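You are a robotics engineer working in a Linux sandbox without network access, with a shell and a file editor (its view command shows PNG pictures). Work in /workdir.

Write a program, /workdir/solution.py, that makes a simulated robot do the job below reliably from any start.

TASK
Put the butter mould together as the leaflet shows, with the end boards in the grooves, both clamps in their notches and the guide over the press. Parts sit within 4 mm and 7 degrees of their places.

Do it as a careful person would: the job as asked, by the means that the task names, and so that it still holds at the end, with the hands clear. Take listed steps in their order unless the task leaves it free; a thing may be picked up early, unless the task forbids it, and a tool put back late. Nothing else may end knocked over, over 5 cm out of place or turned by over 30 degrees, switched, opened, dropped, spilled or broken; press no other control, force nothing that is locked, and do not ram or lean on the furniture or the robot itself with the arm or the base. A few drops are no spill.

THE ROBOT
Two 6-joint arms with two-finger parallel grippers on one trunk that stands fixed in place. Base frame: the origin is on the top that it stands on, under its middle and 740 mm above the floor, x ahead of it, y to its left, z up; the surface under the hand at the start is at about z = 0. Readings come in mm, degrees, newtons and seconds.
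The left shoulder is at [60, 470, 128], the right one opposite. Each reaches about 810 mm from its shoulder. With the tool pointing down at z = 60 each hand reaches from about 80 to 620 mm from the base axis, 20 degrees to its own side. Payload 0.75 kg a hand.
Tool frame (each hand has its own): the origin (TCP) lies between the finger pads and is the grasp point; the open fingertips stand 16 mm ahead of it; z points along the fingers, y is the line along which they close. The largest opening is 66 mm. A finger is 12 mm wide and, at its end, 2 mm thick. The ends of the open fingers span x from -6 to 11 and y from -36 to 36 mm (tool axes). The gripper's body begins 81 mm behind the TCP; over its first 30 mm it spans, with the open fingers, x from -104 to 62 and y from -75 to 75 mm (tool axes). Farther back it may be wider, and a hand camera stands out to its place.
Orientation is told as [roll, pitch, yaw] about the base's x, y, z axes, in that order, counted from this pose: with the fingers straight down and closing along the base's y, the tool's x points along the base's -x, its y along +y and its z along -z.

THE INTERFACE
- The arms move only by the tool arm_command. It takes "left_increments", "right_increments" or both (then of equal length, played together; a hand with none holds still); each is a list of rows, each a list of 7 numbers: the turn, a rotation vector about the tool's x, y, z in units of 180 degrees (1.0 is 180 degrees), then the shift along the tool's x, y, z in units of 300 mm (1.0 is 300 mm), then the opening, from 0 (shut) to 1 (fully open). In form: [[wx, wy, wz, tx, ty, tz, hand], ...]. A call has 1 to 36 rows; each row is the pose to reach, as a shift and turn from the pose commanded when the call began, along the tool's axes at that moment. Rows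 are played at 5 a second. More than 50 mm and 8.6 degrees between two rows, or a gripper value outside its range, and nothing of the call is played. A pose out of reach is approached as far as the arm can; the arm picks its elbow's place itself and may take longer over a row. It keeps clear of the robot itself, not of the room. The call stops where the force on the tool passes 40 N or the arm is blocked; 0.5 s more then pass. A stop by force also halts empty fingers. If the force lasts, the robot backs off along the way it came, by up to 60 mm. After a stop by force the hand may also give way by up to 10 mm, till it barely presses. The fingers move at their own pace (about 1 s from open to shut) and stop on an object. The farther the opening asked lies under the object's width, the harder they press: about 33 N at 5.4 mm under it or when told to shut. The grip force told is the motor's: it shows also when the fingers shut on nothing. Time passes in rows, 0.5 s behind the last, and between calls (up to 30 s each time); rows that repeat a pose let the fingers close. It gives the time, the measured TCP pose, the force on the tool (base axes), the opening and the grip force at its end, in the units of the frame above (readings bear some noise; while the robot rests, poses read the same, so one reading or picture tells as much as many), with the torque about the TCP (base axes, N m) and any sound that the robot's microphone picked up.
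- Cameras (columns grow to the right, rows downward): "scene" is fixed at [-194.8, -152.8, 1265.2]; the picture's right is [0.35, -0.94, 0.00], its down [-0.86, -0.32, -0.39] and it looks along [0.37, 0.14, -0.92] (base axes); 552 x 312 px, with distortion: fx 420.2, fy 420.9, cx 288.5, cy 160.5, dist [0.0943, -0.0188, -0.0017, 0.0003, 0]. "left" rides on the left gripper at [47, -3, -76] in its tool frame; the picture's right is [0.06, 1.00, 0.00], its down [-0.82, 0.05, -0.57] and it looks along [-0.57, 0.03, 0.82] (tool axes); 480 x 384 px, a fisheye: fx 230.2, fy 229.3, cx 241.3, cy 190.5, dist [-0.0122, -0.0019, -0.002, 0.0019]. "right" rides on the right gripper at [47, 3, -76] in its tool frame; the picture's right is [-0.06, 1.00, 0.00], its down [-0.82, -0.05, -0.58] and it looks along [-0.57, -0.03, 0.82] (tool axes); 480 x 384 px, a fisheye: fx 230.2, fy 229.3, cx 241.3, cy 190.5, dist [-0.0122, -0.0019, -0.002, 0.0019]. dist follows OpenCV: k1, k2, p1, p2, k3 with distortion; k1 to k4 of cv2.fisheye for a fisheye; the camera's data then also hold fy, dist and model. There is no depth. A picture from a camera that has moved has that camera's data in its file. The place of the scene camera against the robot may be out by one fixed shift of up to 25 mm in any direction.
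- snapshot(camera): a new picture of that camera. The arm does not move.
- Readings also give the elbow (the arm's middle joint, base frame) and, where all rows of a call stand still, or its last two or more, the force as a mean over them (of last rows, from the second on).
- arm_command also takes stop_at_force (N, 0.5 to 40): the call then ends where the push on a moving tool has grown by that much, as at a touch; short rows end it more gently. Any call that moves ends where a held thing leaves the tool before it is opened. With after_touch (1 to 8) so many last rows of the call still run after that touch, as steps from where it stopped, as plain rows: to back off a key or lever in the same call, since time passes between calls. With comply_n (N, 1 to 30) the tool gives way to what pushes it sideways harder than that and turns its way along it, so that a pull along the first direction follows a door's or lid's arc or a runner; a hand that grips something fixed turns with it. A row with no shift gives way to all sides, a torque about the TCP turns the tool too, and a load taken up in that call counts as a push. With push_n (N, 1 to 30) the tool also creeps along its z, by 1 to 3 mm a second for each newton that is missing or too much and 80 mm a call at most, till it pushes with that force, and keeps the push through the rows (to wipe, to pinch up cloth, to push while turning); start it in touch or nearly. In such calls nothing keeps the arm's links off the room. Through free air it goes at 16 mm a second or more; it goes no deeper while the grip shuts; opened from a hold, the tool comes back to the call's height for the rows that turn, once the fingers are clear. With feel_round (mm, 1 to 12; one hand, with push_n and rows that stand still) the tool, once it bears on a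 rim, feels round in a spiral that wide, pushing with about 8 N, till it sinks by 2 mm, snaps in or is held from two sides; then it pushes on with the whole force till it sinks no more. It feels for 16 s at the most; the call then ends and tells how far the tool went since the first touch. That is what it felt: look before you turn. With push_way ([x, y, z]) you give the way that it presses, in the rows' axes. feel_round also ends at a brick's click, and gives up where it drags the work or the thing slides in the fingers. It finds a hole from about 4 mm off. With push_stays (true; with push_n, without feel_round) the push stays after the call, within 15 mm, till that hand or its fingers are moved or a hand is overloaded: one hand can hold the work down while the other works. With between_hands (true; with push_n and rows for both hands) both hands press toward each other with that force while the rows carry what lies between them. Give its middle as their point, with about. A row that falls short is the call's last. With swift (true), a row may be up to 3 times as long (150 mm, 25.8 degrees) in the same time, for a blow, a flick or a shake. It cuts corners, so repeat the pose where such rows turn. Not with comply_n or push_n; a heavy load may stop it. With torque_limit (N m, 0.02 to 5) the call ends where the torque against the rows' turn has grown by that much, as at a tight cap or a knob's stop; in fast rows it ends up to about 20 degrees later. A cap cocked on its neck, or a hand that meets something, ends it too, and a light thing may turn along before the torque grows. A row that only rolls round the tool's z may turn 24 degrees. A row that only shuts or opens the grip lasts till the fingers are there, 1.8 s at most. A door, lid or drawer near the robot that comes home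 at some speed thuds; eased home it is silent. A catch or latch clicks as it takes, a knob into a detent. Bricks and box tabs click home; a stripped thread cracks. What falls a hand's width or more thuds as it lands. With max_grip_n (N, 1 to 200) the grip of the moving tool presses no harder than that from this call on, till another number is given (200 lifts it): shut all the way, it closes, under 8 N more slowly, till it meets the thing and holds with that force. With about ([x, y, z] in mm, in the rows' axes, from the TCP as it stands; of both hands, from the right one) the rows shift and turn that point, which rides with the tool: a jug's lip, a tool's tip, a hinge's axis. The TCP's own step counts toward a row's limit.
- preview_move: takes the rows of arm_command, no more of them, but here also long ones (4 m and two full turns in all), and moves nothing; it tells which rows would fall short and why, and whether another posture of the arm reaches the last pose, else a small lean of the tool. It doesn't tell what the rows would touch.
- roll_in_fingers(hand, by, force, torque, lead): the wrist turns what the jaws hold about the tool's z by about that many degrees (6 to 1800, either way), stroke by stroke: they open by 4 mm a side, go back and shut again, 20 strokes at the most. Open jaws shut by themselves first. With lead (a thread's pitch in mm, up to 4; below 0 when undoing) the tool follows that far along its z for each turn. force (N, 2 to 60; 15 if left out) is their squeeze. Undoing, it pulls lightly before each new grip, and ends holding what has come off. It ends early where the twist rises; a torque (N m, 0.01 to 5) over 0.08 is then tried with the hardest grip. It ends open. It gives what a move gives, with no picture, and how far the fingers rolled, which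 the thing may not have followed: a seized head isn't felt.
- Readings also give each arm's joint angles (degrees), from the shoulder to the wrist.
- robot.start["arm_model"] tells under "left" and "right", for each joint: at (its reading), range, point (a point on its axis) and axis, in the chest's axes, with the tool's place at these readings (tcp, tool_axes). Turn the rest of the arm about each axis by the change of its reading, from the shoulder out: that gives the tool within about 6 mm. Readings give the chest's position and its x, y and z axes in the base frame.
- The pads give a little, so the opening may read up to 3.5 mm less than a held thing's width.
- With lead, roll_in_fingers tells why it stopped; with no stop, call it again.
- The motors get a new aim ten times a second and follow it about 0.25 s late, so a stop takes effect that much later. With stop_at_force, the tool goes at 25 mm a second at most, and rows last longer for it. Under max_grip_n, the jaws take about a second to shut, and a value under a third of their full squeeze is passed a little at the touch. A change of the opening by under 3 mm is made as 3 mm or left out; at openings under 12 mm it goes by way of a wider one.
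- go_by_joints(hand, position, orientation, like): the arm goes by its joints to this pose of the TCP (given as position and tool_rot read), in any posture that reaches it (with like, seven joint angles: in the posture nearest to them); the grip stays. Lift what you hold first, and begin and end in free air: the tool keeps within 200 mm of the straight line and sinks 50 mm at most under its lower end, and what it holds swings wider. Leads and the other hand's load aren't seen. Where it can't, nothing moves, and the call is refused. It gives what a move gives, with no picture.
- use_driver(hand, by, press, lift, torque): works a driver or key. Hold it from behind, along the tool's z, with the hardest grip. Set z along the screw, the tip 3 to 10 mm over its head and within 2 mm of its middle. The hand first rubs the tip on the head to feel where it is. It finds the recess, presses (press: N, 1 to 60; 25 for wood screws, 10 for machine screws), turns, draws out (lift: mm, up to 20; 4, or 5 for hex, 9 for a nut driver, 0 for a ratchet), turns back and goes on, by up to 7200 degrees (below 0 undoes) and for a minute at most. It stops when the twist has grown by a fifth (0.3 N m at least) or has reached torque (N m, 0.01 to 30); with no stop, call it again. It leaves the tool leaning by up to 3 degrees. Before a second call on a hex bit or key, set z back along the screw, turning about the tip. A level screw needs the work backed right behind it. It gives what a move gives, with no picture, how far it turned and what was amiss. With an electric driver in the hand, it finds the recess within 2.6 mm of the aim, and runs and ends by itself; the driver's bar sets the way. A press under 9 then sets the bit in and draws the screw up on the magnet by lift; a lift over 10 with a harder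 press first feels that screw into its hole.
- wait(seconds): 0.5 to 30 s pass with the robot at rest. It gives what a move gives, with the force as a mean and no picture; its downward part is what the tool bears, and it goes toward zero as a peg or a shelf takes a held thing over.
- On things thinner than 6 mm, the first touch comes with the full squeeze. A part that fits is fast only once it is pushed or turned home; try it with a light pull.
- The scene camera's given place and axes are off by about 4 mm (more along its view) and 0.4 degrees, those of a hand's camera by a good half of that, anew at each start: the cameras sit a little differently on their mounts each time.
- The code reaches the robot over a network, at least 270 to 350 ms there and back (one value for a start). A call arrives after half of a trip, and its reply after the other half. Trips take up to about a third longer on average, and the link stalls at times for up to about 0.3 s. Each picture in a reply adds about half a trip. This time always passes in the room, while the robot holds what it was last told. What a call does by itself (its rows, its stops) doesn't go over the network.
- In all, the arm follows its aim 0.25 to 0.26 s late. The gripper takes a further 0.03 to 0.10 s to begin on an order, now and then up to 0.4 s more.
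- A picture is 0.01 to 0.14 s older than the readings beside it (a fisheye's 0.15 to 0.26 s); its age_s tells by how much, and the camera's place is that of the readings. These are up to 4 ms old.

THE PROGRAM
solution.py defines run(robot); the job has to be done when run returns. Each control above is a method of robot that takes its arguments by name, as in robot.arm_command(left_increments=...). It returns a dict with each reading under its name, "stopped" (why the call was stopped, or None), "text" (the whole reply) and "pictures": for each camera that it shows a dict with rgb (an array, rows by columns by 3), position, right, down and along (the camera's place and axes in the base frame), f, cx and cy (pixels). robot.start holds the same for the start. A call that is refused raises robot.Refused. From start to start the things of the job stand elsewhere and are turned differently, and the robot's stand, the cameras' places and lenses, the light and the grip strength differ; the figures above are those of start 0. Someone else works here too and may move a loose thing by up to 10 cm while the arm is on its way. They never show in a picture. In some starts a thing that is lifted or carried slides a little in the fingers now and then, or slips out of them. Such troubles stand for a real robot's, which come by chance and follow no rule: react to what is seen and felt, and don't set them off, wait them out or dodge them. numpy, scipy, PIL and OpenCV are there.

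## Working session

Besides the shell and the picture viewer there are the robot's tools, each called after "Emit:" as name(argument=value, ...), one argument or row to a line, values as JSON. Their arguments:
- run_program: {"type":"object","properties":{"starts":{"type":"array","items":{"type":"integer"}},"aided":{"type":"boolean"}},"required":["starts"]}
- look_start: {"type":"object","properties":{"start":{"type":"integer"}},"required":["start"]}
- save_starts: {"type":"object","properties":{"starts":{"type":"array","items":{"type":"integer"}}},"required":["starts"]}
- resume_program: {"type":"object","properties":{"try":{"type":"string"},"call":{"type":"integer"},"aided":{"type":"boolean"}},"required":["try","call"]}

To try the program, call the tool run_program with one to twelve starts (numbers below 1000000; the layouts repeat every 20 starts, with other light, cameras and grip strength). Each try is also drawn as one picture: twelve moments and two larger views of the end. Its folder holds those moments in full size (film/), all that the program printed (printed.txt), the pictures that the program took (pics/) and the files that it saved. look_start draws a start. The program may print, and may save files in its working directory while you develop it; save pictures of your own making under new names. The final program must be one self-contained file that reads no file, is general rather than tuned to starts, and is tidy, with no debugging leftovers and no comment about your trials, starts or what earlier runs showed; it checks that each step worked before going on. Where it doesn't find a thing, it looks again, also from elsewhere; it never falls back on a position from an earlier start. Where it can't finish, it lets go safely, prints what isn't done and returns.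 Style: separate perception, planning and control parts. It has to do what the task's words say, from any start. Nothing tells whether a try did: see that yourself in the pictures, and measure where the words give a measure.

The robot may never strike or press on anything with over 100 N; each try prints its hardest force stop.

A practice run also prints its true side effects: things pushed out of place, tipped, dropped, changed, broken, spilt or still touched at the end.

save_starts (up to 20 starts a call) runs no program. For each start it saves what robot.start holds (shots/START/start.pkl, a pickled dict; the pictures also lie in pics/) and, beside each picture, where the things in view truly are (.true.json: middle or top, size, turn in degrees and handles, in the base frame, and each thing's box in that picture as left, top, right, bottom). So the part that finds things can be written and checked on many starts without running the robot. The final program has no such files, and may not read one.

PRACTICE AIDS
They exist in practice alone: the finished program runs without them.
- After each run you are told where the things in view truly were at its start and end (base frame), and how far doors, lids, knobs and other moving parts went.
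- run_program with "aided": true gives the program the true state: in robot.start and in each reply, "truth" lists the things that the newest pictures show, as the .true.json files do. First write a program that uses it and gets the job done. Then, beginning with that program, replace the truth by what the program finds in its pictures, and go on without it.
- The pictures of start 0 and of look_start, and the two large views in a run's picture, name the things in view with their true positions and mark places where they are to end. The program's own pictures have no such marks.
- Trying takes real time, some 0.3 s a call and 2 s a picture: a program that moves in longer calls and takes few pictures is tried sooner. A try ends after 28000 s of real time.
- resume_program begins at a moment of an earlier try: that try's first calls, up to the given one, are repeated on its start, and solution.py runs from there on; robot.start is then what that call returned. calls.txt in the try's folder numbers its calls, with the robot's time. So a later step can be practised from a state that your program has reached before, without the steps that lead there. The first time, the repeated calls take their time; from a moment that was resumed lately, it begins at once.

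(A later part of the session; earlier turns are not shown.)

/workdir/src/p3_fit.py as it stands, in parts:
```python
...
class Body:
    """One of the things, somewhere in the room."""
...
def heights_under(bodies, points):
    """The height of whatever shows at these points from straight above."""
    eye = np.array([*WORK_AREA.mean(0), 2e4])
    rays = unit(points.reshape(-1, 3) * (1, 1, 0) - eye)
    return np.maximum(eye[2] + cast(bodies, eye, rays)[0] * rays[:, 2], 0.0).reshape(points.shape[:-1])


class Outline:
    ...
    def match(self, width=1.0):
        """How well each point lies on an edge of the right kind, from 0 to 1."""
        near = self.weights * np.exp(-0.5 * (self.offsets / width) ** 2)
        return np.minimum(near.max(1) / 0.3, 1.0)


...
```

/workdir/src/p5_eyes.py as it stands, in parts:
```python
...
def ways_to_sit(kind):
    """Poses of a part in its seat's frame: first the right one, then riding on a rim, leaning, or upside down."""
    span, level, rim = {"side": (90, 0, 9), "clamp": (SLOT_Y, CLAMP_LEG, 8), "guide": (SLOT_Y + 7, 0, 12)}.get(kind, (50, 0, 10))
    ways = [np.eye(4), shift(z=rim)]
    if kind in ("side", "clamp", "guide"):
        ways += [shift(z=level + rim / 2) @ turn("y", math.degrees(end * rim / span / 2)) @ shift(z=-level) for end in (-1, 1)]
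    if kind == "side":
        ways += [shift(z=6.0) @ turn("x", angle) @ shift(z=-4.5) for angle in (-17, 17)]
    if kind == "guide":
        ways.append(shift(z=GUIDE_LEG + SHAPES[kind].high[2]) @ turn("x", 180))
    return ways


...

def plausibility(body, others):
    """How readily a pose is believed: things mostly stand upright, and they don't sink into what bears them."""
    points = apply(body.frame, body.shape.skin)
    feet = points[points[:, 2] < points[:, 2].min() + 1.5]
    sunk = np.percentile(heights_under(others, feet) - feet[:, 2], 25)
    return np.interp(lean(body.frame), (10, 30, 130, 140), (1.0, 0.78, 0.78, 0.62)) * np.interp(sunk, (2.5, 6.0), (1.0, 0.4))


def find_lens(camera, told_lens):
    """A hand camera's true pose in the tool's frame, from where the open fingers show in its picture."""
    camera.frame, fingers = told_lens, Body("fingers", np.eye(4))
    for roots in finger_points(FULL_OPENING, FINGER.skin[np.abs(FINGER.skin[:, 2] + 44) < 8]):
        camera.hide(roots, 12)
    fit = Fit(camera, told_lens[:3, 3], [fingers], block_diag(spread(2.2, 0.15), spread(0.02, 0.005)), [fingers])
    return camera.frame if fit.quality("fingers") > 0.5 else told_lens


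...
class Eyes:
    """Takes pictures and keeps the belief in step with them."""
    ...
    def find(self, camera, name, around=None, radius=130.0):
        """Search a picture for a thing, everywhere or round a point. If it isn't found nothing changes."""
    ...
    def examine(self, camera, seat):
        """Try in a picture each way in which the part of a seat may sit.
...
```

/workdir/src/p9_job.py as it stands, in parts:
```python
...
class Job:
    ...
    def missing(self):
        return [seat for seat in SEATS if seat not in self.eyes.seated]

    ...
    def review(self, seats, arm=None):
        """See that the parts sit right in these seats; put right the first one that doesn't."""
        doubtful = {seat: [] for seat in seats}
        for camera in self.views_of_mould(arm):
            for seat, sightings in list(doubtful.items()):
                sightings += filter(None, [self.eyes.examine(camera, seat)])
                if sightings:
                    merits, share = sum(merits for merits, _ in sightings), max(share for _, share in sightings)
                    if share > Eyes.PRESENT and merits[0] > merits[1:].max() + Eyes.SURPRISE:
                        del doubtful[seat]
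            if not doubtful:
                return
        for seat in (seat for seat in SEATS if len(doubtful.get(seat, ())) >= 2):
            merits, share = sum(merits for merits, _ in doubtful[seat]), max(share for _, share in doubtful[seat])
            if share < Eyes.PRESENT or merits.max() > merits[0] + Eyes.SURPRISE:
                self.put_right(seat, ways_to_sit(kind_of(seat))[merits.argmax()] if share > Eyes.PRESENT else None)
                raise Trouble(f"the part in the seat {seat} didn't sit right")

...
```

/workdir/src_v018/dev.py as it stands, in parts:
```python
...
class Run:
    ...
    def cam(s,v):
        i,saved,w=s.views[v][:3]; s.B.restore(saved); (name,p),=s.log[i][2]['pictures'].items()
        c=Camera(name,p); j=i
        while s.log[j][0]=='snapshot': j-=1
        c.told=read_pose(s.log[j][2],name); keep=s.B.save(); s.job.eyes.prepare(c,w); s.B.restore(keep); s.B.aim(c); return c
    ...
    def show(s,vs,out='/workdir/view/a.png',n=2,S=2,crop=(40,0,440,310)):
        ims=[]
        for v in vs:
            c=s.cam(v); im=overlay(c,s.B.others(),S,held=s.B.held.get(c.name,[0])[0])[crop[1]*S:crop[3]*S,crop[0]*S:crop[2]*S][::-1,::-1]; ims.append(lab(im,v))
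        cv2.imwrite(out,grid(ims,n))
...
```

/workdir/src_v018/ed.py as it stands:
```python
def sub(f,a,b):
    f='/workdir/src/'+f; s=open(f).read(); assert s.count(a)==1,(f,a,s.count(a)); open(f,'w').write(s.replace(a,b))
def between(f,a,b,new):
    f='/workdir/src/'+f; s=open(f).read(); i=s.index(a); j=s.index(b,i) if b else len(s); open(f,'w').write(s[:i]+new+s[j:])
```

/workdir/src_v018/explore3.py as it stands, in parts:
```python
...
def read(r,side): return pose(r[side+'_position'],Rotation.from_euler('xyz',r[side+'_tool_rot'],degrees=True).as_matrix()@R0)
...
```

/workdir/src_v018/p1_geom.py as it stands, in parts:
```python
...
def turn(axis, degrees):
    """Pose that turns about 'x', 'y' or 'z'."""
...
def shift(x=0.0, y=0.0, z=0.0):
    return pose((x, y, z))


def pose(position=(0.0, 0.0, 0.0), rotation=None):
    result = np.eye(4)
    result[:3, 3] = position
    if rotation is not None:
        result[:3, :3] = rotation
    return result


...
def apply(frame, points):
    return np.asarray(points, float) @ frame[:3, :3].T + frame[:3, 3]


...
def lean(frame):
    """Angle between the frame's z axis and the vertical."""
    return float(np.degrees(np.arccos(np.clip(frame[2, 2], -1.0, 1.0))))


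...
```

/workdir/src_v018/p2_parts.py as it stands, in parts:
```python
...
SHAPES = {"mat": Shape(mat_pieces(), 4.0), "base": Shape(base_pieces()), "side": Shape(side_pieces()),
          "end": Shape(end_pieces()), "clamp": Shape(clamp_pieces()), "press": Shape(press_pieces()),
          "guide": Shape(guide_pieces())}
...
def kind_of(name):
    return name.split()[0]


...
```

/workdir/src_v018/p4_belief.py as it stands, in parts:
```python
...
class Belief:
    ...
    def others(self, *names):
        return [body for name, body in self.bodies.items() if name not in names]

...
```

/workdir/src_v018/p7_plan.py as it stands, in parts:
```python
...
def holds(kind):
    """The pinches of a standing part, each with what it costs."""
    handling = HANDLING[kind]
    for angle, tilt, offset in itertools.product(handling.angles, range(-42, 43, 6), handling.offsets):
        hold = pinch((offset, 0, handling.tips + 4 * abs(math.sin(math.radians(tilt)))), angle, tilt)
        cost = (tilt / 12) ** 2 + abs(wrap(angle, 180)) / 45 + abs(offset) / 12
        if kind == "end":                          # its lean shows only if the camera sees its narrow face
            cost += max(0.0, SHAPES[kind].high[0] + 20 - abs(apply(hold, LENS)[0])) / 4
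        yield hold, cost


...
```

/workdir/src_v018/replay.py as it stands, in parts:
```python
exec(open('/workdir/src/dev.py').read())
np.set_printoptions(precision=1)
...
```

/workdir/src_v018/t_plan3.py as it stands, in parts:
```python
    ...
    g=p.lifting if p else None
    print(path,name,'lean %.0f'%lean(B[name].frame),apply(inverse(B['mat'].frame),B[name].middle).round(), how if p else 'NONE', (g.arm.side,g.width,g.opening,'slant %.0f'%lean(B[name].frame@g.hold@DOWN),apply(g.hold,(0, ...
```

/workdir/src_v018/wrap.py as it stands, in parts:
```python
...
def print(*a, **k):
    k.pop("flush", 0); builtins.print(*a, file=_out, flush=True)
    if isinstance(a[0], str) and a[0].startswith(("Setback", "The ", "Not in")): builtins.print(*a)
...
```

View /workdir/view/a.png

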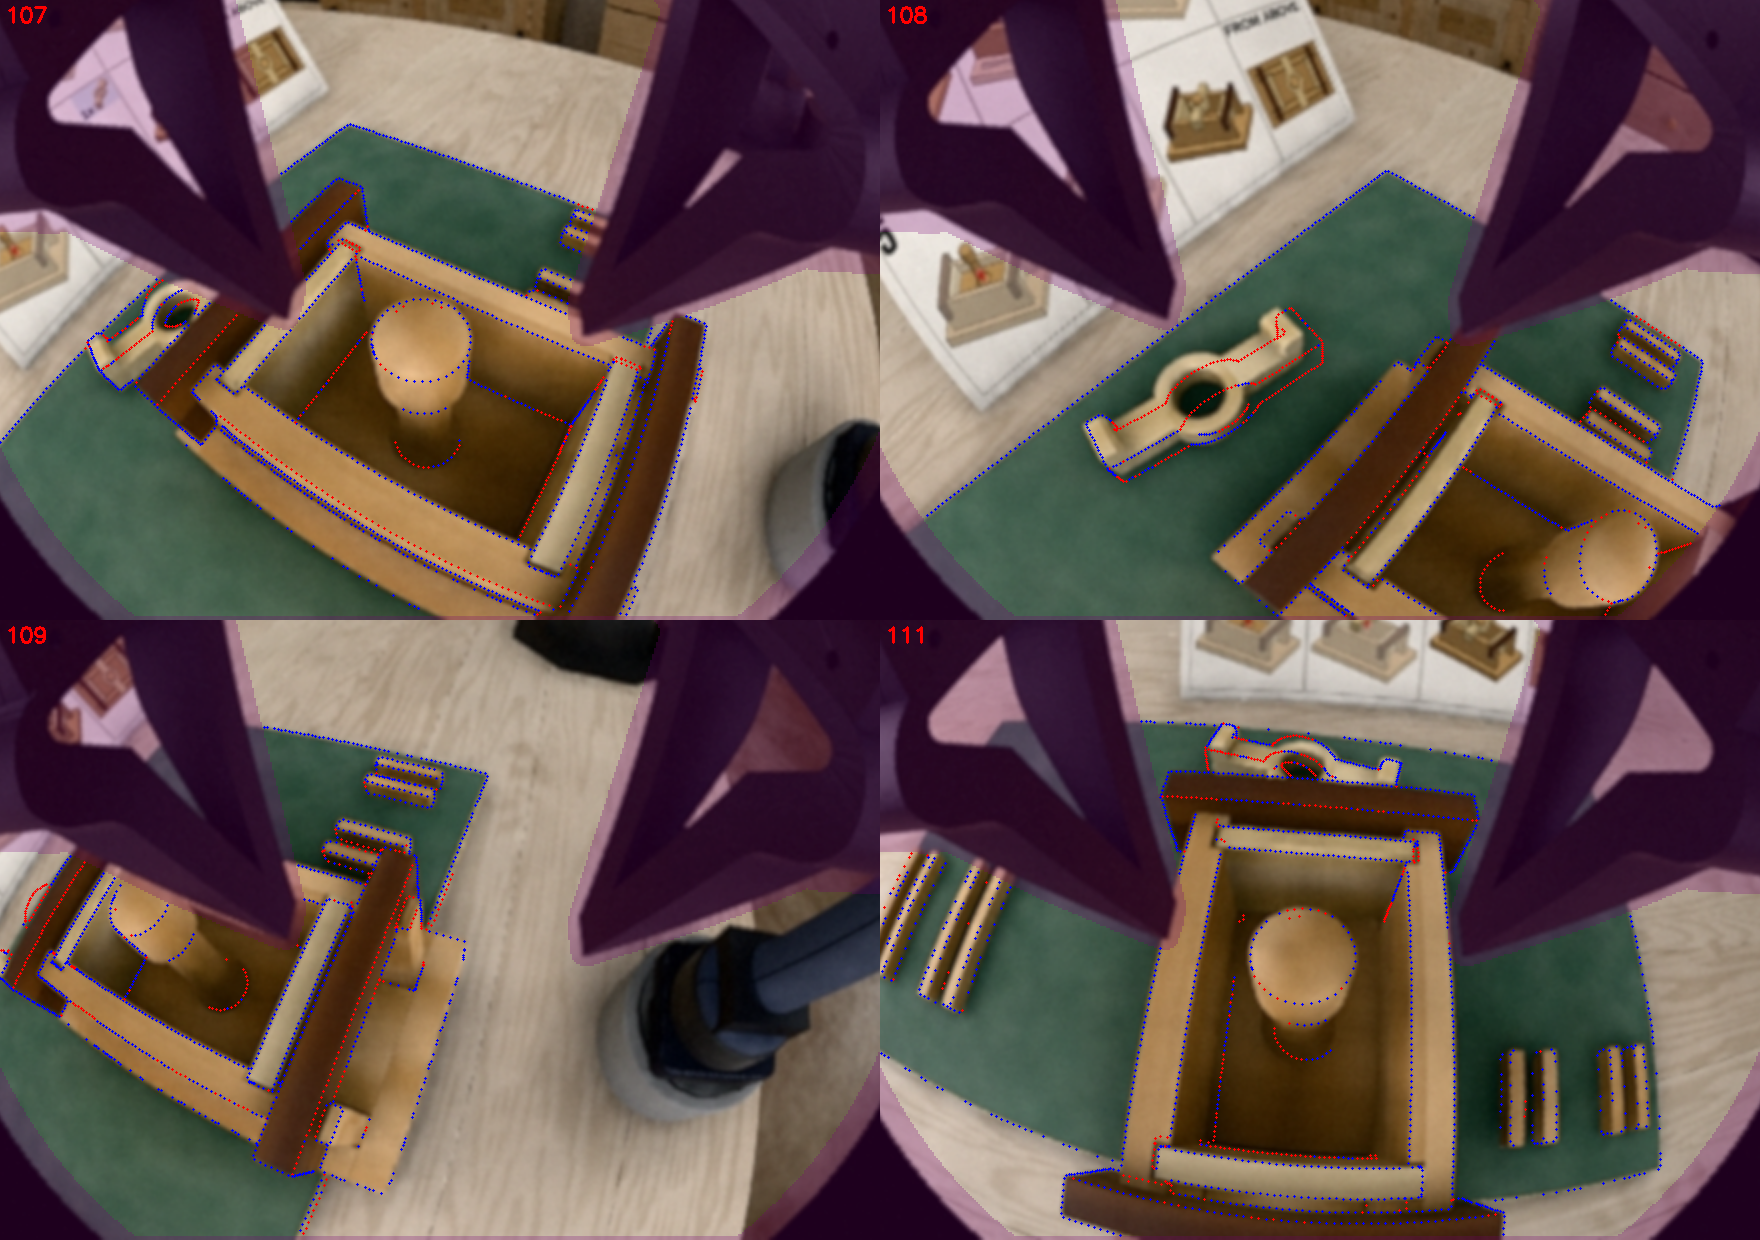

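```bash
cd /workdir; python3 - <<'E'
import glob,re,collections,numpy as np
M=collections.defaultdict(list)
for f in sorted(glob.glob('runs/01[2-8]*/trace.txt')):
    seq=collections.defaultdict(list)
    def flush(tag):
        for n,x in seq.items():
            if len(x)>=2 and (sum(m for q,m in x)<3 or tag): print(f.split('/')[1],n,x,tag)
            M[n.split()[0]].append(x[0])
        seq.clear()
    for l in open(f):
        m=re.match(r'(.*): examined q([\d.]+) margin (-?\d+)',l)
        if m and float(m[2])>0: seq[m[1]].append((float(m[2]),int(m[3])))
        elif l.startswith('== put_right'): flush(l.strip())
        elif l.startswith(('== fit_part','The mould','Setback')): flush('')
for k,x in M.items(): x=np.array(x); print(k,len(x),np.percentile(x[:,1],[0,1,5,25,50]),np.percentile(x[:,0],[0,1,5,25,50]))
E
```

```text
016_start74 side 1 [(0.8, 1), (0.84, 1)] 
017_start4 side 1 [(0.77, 1), (0.9, -1)] 
017_start41 end 2 [(0.88, -7), (0.74, -6), (0.67, -7)] == put_right ['end +x']
017_start41 side 2 [(0.86, -21), (0.88, -13), (0.83, -22), (0.94, -21)] == put_right ['side +y']
017_start41 end 2 [(0.69, -5), (0.65, -5)] == put_right ['end +x']
017_start41 side 2 [(0.93, -16), (0.9, -29), (0.95, -21)] == put_right ['side +y']
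017_start41 end 2 [(0.89, -3), (0.69, -5), (0.67, -5)] == put_right ['end +x']
017_start41 side 2 [(0.81, 0), (0.9, 4)] == put_right ['end +x']
017_start41 end 2 [(0.9, -5), (0.73, -5), (0.65, -6)] == put_right ['end +x']
017_start41 side 2 [(0.83, -1), (0.88, 1), (0.8, 3)] == put_right ['end +x']
017_start41 end 2 [(0.93, -6), (0.74, -6), (0.67, -6)] == put_right ['side +y']
017_start41 side 2 [(0.94, -33), (0.85, -12), (0.83, -24), (0.95, -39)] == put_right ['side +y']
017_start41 end 2 [(0.66, -5), (0.66, -6)] == put_right ['end +x']
017_start41 end 2 [(0.88, -4), (0.72, -4), (0.69, -5)] == put_right ['end +x']
017_start41 side 2 [(0.83, -2), (0.86, 1), (0.81, 3)] == put_right ['end +x']
017_start41 end 2 [(0.89, -1), (0.73, -4), (0.65, -4)] == put_right ['end +x']
017_start41 side 2 [(0.82, -1), (0.91, 2), (0.85, 6)] == put_right ['end +x']
017_start43 side 1 [(0.89, 1), (0.89, 1)] 
017_start43 side 1 [(0.83, 2), (0.9, -1), (0.93, 0)] 
017_start43 side 1 [(0.69, 0), (0.86, -1), (0.84, 0)] 
017_start60 side 2 [(0.97, 0), (0.8, 1), (0.75, 0)] 
017_start62 side 1 [(0.64, -9), (0.65, -3), (0.87, 6)] 
017_start67 end 1 [(0.92, 2), (0.92, 10)] == put_right ['clamp +x']
017_start67 clamp 1 [(0.81, 0), (0.87, 3)] == put_right ['clamp +x']
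017_start67 clamp 2 [(0.28, 1), (0.2, -3), (0.4, -1)] == put_right ['clamp +x']
017_start67 side 1 [(0.74, 2), (0.66, 0), (0.92, 0)] 
017_start67 clamp 2 [(0.91, -3), (0.71, 5)] 
017_start67 side 1 [(0.68, 2), (0.77, 0), (0.94, -1)] 
017_start68 side 1 [(0.9, -5), (0.98, -1), (0.97, 5)] 
018_start59 side 2 [(0.86, -5), (1.0, -1), (0.87, 3)] 
018_start60 side 2 [(0.96, -2), (0.86, -20), (0.85, -5), (0.9, -38)] == put_right ['side +y']
018_start71 side 2 [(0.94, 0), (0.98, 1)] 
018_start71 end 2 [(0.89, -6), (0.66, -5), (0.85, -2), (0.83, -8)] == put_right ['end +x']
018_start71 end 2 [(0.88, -8), (0.57, -2), (0.76, -4), (0.68, -5)] == put_right ['end +x']
018_start72 side 1 [(0.92, -1), (0.86, 0), (0.8, 1)] 
018_start72 side 1 [(0.74, 1), (0.84, 1)] 
018_start72 side 1 [(0.94, 1), (0.82, 1)] 
018_start72 side 1 [(0.94, -2), (0.84, 1), (0.77, 3)] 
018_start74 side 1 [(0.97, -1), (0.85, 1), (0.76, 2)] 
018_start74 side 1 [(0.89, 1), (0.86, 0), (0.95, 1)] 
018_start74 side 1 [(0.97, -2), (0.82, 1), (0.95, 0)] 
018_start77 side 1 [(0.94, 0), (0.71, -3), (0.82, 5)] 
018_start77 side 1 [(0.71, -3), (0.97, -2), (0.78, 1), (0.82, 3)] 
018_start77 side 1 [(0.99, 2), (0.73, 0)] 
018_start77 side 1 [(0.97, 1), (0.74, 1)] 
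018_start78 side 1 [(0.78, -6), (0.92, 0), (0.82, 2)] == put_right ['side +y']
018_start78 side 2 [(0.75, 2), (0.78, 3)] == put_right ['side +y']
018_start78 side 1 [(0.75, -6), (0.9, 0), (0.77, 0)] == put_right ['side +y']
018_start78 side 1 [(0.72, -1), (0.84, -8)] == put_right ['side +y']
side 384 [-33.    -6.51  -1.     4.     8.  ] [0.61   0.64   0.7115 0.83   0.88  ]
end 201 [-8. -6. -1.  5.  7.] [0.66 0.69 0.82 0.89 0.93]
clamp 138 [-4.   -3.63 -1.15  1.    5.5 ] [0.28   0.4581 0.6585 0.81   0.86  ]
press 50 [-2.   -1.02  0.45  4.    6.  ] [0.49   0.4949 0.52   0.605  0.73  ]
guide 14 [ 5.    6.95 14.75 28.5  33.  ] [0.8    0.8091 0.8455 0.92   0.935 ]
```

```bash
cd /workdir; export OMP_NUM_THREADS=1; python3 - <<'E'
exec(open('src/ed.py').read())
between('p5_eyes.py','def plausibility(','def find_lens(','''def plausibility(body, others):
    """How readily a pose is believed: things mostly stand upright, and they neither hover nor sink in."""
    points = apply(body.frame, body.shape.skin)
    room = points[:, 2] - heights_under(others, points)
    sunk = -np.percentile(room[points[:, 2] < points[:, 2].min() + 1.5], 75)
    usual = np.interp(lean(body.frame), (10, 30, 130, 140), (1.0, 0.78, 0.78, 0.62))
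    return usual * np.interp(max(sunk, room.min()), (2.0, 5.0), (1.0, 0.4))


''')
sub('p5_eyes.py','''    if kind == "guide":
        ways.append(''','''    if kind == "end":
        ways += [shift(x, 0, 39) @ turn("y", 90) @ pose(-SHAPES[kind].middle) for x in (-4, 0, 4)]
    if kind == "guide":
        ways.append(''')
sub('p5_eyes.py','leaning, or upside down."""','leaning, or turned over."""')
sub('p9_job.py','''        doubtful = {seat: [] for seat in seats}
''','''        clamped = all(kind_of(seat) != "clamp" for seat in self.missing())      # then the clamps tell how the sides sit
        doubtful = {seat: [] for seat in seats if not (clamped and kind_of(seat) == "side")}
''')
sub('p9_job.py','merits.max() > merits[0] + Eyes.SURPRISE:','merits.max() > merits[0] + Eyes.SURPRISE * (5 if kind_of(seat) == "side" else 2):')
E
cat > /tmp/a.py <<'E'
exec(open('/workdir/src/dev.py').read())
R=Run('018_start71')
for v in (57,58,59,60,73,74,95,96,97,98):
    c=R.cam(v); B=R.B; R.E.seated=R.views[v][3][2]; R.E.stood['end 2']=B['end 2'].middle; t0=time.time()
    ok=R.E.find(c,'end 2',B['end 2'].middle,45.); print(v,ok,'%.2f'%R.E.match['end 2'],B['end 2'].middle,'lean %.0f'%lean(B['end 2'].frame),'%.1f'%(time.time()-t0))
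for v in (68,69,70,71,55,56):
    c=R.cam(v); R.E.seated=R.views[v][3][2]; print(v,R.E.examine(c,'end +x' if v>60 else 'end -x'))
for r in ('016_start70','016_start71','018_start76','018_start41'):
  R=Run(r)
  for v in (-2,-1):
    c=R.cam(v); R.E.seated=R.views[v][3][2]; print(r,R.E.examine(c,'end +x'),R.E.examine(c,'end -x'))
E
python3 /tmp/a.py;  python3 src/t_last.py 018_start55 018_start72 018_start77 018_start74
```

```text
57 True 0.91 [ 324.34 -211.42   50.05] lean 90 2.0
58 True 0.77 [ 336.89 -217.84   59.25] lean 12 1.9
59 True 0.88 [ 324.26 -211.26   49.93] lean 90 1.6
60 True 0.91 [ 332.68 -215.49   45.91] lean 4 1.8
73 True 0.91 [329.41 -39.35  79.8 ] lean 1 3.7
74 True 0.91 [329.11 -38.99  79.04] lean 0 3.5
95 True 0.79 [329.86 -28.66  84.72] lean 10 3.4
96 True 0.82 [328.23 -21.75  79.08] lean 2 3.1
97 True 0.86 [329.87 -19.04  70.03] lean 5 3.4
98 True 0.75 [329.79 -19.95  77.59] lean 7 3.4
68 (array([-4.53,  1.25,  2.67, -0.35, -4.13]), np.float64(0.9662453429008909))
69 (array([-11.13,  -6.48,  -2.24,  -5.15,  -8.43]), np.float64(0.827472185471021))
70 (array([-1.62,  0.31,  3.86, -2.69, -3.72]), np.float64(0.8905991011984036))
71 (array([-10.37,  -2.74,   1.15,  -4.95,  -5.61]), np.float64(0.8681948642970115))
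55 (array([ 5.24, -4.32, -8.96, -1.75, -4.24]), np.float64(0.8806385355086176))
56 None
016_start70 (array([ 1.84,  2.16, -6.45, -4.36, -7.24]), np.float64(0.97052602801595)) (array([  2.23,  -0.12,  -7.54, -12.06, -13.6 ]), np.float64(0.8664784573251394))
016_start70 (array([  3.72,  -6.09,  -9.65, -11.32,  -9.98]), np.float64(0.9865118365806612)) (array([  4.4 ,  -0.12, -11.81,  -5.67,  -9.28]), np.float64(0.9410701271666705))
016_start71 (array([ 5.43,  0.08, -5.52, -3.24, -4.51]), np.float64(0.9860593742713126)) (array([ -0.93,   0.01, -11.04,  -3.76,  -4.42]), np.float64(0.9175600275143203))
016_start71 (array([ 4.9 , -5.82, -4.43, -3.82, -5.72]), np.float64(0.9798746485804654)) (array([ 0.19, -3.74, -3.15, -5.43, -3.73]), np.float64(0.9080370032554653))
018_start76 (array([  3.73,  -1.87,  -5.61,  -9.57, -10.19]), np.float64(0.984585182724799)) (array([  0.95,  -0.75,  -3.15, -10.36,  -6.91]), np.float64(0.8817673780599055))
018_start76 (array([ 5.29, -1.53, -4.48, -3.55, -8.17]), np.float64(0.9616705728473519)) (array([ 1.14, -3.98, -4.23, -5.74, -3.77]), np.float64(0.9492657054475427))
018_start41 (array([ 3.79, -7.29, -9.81, -8.95, -7.33]), np.float64(0.9905453537935479)) (array([ 2.81, -3.3 , -3.88, -3.22, -6.02]), np.float64(0.9777958261313561))
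018_start41 (array([ 2.41, -6.21, -6.02, -7.17, -5.19]), np.float64(0.9979968696028843)) (array([  5.58, -11.07,  -8.89,  -9.85, -11.68]), np.float64(0.9948873020393574))
018_start55 base:z23/t0 side:z63/t0 end:z22/t79 clamp:z19/t0 side:z63/t0 end:z68/t0 clamp:z30/t0 press:z59/t11 guide:z25/t0
018_start72 base:z23/t0 side:z63/t0 end:z23/t103 clamp:z25/t5 side:z63/t0 end:z68/t0 clamp:z25/t5 press:z61/t0 guide:z25/t0
018_start77 base:z23/t0 side:z63/t0 end:z68/t0 clamp:z30/t0 side:z63/t0 end:z17/t112 clamp:z30/t0 press:z50/t0 guide:z25/t0
018_start74 base:z23/t0 side:z63/t0 end:z68/t0 clamp:z91/t0 side:z63/t0 end:z68/t180 clamp:z91/t0 press:z53/t80 guide:z25/t2
```

View /workdir/view/a.png

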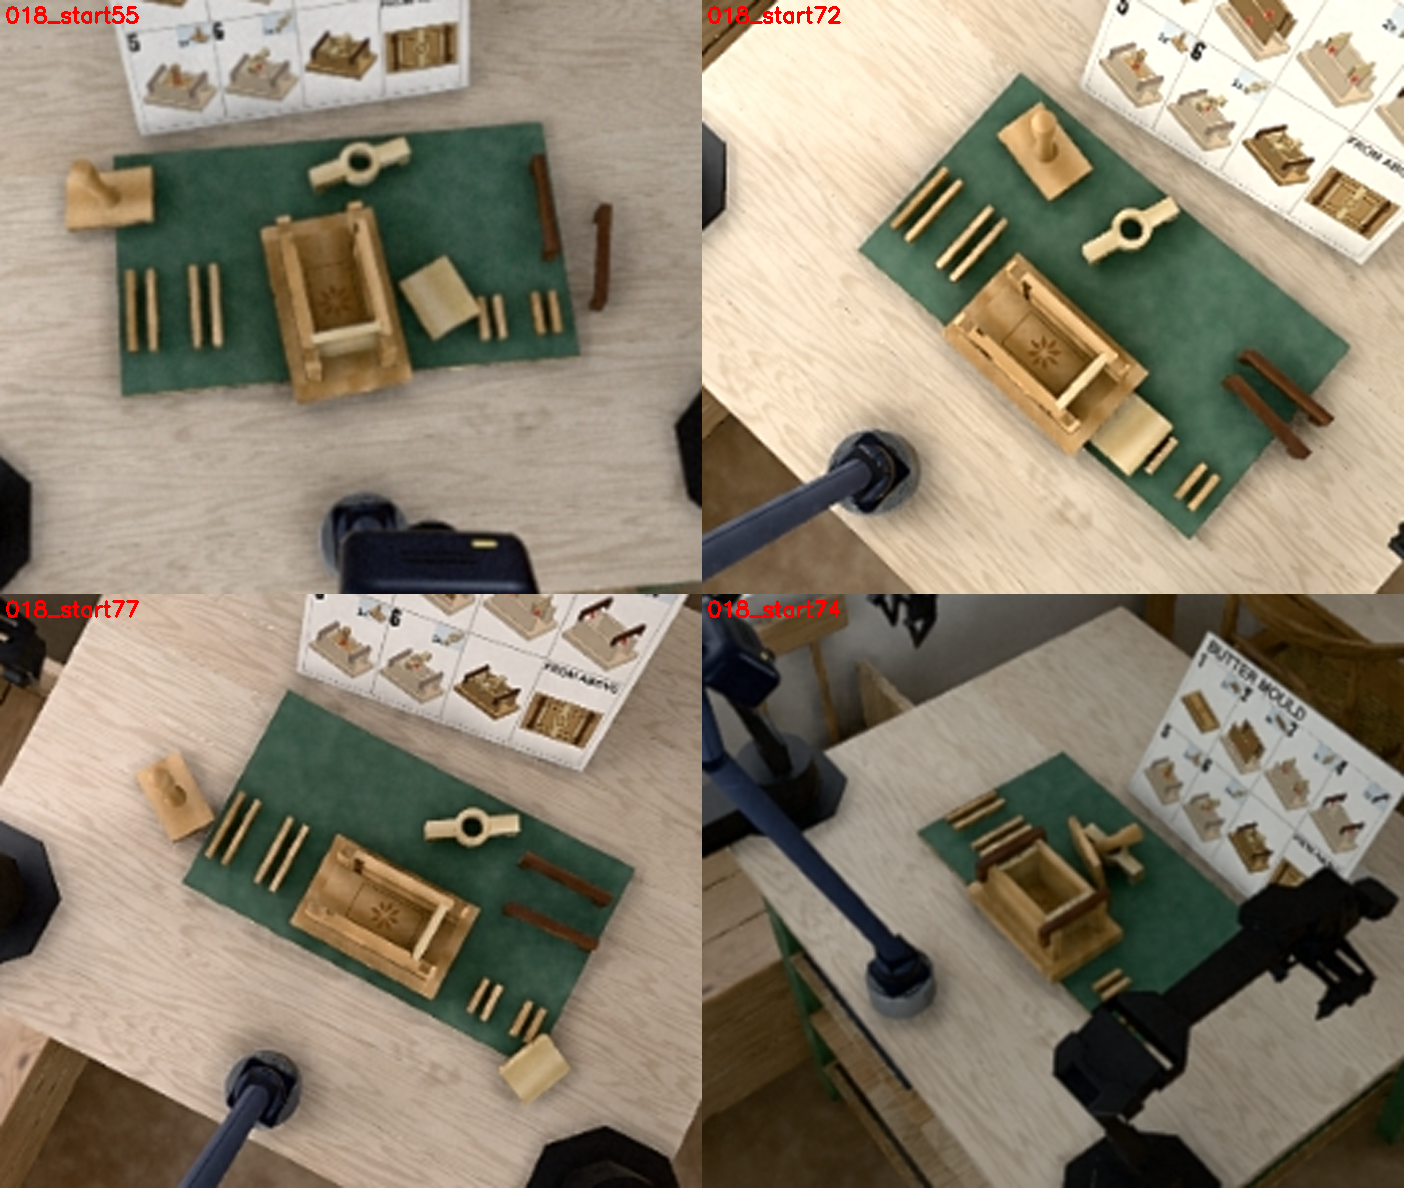

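```bash
cd /workdir; export OMP_NUM_THREADS=1; cat > /tmp/a.py <<'E'
exec(open('/workdir/src/dev.py').read())
_S=Sighting
def Sighting(*a):
    s=_S(*a); b=Body('end 2',a[3])
    if a[1]>.7: print('   merit %.0f share %.2f cover %.2f pl %.2f'%(*a[:3],plausibility(b,B.others('end 2'))),b.middle,'lean %.0f'%lean(a[3]),'low %.1f'%apply(a[3],b.shape.corners)[:,2].min())
    return s
R=Run('018_start71')
for v in (58,60,73):
    c=R.cam(v); B=R.B; R.E.seated=R.views[v][3][2]; R.E.stood['end 2']=B['end 2'].middle; t0=time.time(); print(v,B['end 2'].middle,lean(B['end 2'].frame))
    ok=R.E.find(c,'end 2',B['end 2'].middle,45.)
R.show([57,58,60,73],n=4,S=2,crop=(120,0,360,310))
E
python3 /tmp/a.py; cd runs/018_start77; grep -n -B14 "TEXT" trace.txt | cut -c1-200; grep -o "stopped in row.*" printed.txt | cut -c1-400
```

```text
58 [ 324.77 -211.38   50.06] 90.19484152881512
   merit 190 share 0.77 cover 0.74 pl 0.97 [ 336.89 -217.84   59.25] lean 12 low 19.7
   merit 134 share 0.73 cover 0.44 pl 1.00 [ 312.91 -206.25   47.23] lean 4 low 12.6
   merit 80 share 0.77 cover 0.75 pl 0.40 [ 330.62 -215.19   58.29] lean 9 low 20.6
   merit 148 share 0.76 cover 0.46 pl 1.00 [ 316.05 -207.59   48.4 ] lean 6 low 13.0
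   merit 116 share 0.89 cover 0.89 pl 0.40 [ 330.63 -214.17   53.64] lean 0 low 21.6
60 [ 327.81 -211.67   49.93] 6.466608220749932
   merit 401 share 0.91 cover 0.92 pl 1.00 [ 332.68 -215.49   45.91] lean 4 low 11.9
   merit 281 share 0.78 cover 0.93 pl 1.00 [ 332.62 -215.81   44.33] lean 1 low 12.5
   merit 132 share 0.84 cover 0.83 pl 0.40 [ 332.84 -215.04   53.99] lean 5 low 19.0
   merit 359 share 0.97 cover 0.90 pl 0.78 [ 326.4  -212.23   50.75] lean 90 low 11.6
   merit 353 share 0.96 cover 0.91 pl 0.78 [ 326.64 -212.38   50.21] lean 90 low 11.2
   merit 333 share 0.90 cover 0.83 pl 0.89 [ 325.28 -211.74   51.84] lean 10 low 13.6
73 [328.33 -27.65  81.1 ] 3.0113774618419042
   merit 246 share 0.88 cover 0.60 pl 1.00 [329.33 -38.25  78.05] lean 2 low 45.2
   merit 228 share 0.86 cover 0.61 pl 1.00 [328.53 -28.2   81.38] lean 4 low 47.3
   merit 259 share 0.91 cover 0.56 pl 1.00 [329.41 -39.35  79.8 ] lean 1 low 47.8
   merit 208 share 0.82 cover 0.61 pl 1.00 [329.37 -28.25  81.73] lean 3 low 47.8
   merit 215 share 0.90 cover 0.72 pl 0.78 [329.6  -28.91  76.87] lean 84 low 34.8
208-    #162 r n19 at[ 319.8 -449.7  240.9] miss[-0.2  0.3  2.9][ 1.1 -0.9 -0.5] F[5.7 1.4 2.7] w65.7
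209-== find end 2 scene #163 True 4s q1.00 [-147.6 -272.5    4.3] lean 101 [  2.   -2.2 -12. ] 101.4/112
210-    #164 r n14 at[ 205.1 -307.2  142.8] miss[ 1.2  0.2 -1. ][-0.6 -0.5  0.7] F[-0.6  1.1  4.3] w65.7
211-  #165 v48 t456 r 0.5s d[ 0.8 -1.  -1.4]   |end 2 <0.96> [ 1.2 -0.8  2.3] 107.5/112
212-    #166 r n17 at[ 221.5 -339.    82.3] miss[0.6 0.9 1.2][ 0.6  0.5 -0.1] F[ 0.6 -0.5  4. ] w65.7
213-  #167 v49 t464 r 0.6s d[ 1.1 -0.2  0.5]   |end 2 <0.97> [ 1.5 -1.6  2.9] 110.1/112
214-== take ['end 2']
215-    #168 r n3 at[ 222.3 -335.    62.1] miss[-0.6  1.6  0.6][-0.2 -0.   0.1] F[ 1.2 -0.3  4. ] w65.7
216-  #169 v50 t467 r 0.9s d[-0.  -0.2  0.3] SIDE1  |end 2 <0.96> [ 1.5 -1.7  2.7] 110.6/112
217-== roll_on []
218-    #170 r n7 at[ 235.6 -329.7   47.1] miss[-1.2 -0.6 -0.7][-0.1  0.2  0. ] F[-6.4 -1.5 -0.1] w65.7
219-    #171 r n3 at[ 233.8 -322.1   37. ] miss[1.2 0.3 0.8][ 0.2 -0.1 -0. ] F[ 1.4 -0.5  4.1] w65.7
220-    #172 r n3T at[ 230.5 -327.9   33.1] miss[ 0.3 -0.5 -1. ][0.2 0.1 0.1] F[4.1 2.4 1.3] w65.7
221-    #173 r n12T at[ 231.6 -329.    35.4] miss[4.  0.1 5.8][ 0.1 -1.1 -1. ] F[ 5.5 -2.1 10.3] w65.7
222:   TEXT time: 481.2 | left_position: [312.0, 447.6, 239.1] | left_tool_rot: [-0.4, -1.3, -1.9] | left_wrist_force: [0.1, 0.6, -0.2] | left_moment: [0.02, 0.02, -0.02] | left_grip_width: 66.0 | lef
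--
253-    #199 opening 24 -> 23.8 f0.2 at[ 439.3 -230.2   54.6]
254-    #200 r n7 at[ 437.6 -230.2  102.1] miss[-1.7 -0.  -0.5][ 0.   0.1 -0.2] F[ 1.1 -0.4 -5.1] w23.8
255-  #201 v58 t556 r 0.6s d[-0.1  0.   0.4]   |clamp 1 <0.99> [ 1.2  0.5 -0.8] 1.5/0
256-    #202 r n27 at[ 219.2 -345.6   81.7] miss[ 2.1 -1.   0.5][-0.2 -0.2 -0.4] F[ 0.8 -1.   3.3] w66.0
257-  #203 v59 t568 r 0.3s d[-0.2  0.8 -0.3]   |end 2 <0.96> [ 1.7 -2.   2.8] 111.4/111
258-== take ['end 2']
259-    #204 r n3 at[ 219.8 -336.3   61.8] miss[-0.6  0.9  0. ][0.2 0.  0.6] F[ 0.7 -1.2  3.4] w66.0
260-  #205 v60 t570 r 0.3s d[0.1 0.  0.4]   |end 2 <0.96> [ 1.7 -1.8  2.7] 111.1/111
261-== roll_on []
262-    #206 r n7 at[ 233.  -328.9   48.2] miss[-1.6 -0.5 -0.8][-0.1  0.4 -0.1] F[-5.8 -1.8 -0.5] w66.0
263-    #207 r n3 at[ 232.2 -320.9   38.6] miss[2.  0.8 1. ][ 0.  -0.3 -0. ] F[2.2 0.  4. ] w66.0
264-    #208 r n1 at[ 230.3 -321.6   38. ] miss[0.1 0.2 0.4][-0.1 -0.1 -0. ] F[3.1 1.1 2.3] w66.0
265-    #209 r n3T at[ 228.5 -327.5   34.6] miss[ 0.5 -0.6 -0.8][-0.1  0.  -0.1] F[ 2.8  2.  -0.4] w66.0
266-    #210 r n12T at[ 229.3 -328.9   35.9] miss[ 4.  -0.4  5. ][ 0.5 -0.9 -0.7] F[ 4.9 -0.4  5.7] w66.0
267:   TEXT time: 585.5 | left_position: [311.9, 446.5, 237.7] | left_tool_rot: [-0.5, -1.1, -1.9] | left_wrist_force: [0.3, 0.0, 0.3] | left_moment: [0.02, -0.04, 0.04] | left_grip_width: 66.0 | left
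stopped in row 8 (right hand): the force on the tool passed its limit at 45 N (the readings are from after the stop); the commanded pose is now the measured one
stopped in row 8 (right hand): the force on the tool passed its limit at 41 N (the readings are from after the stop); the commanded pose is now the measured one
```

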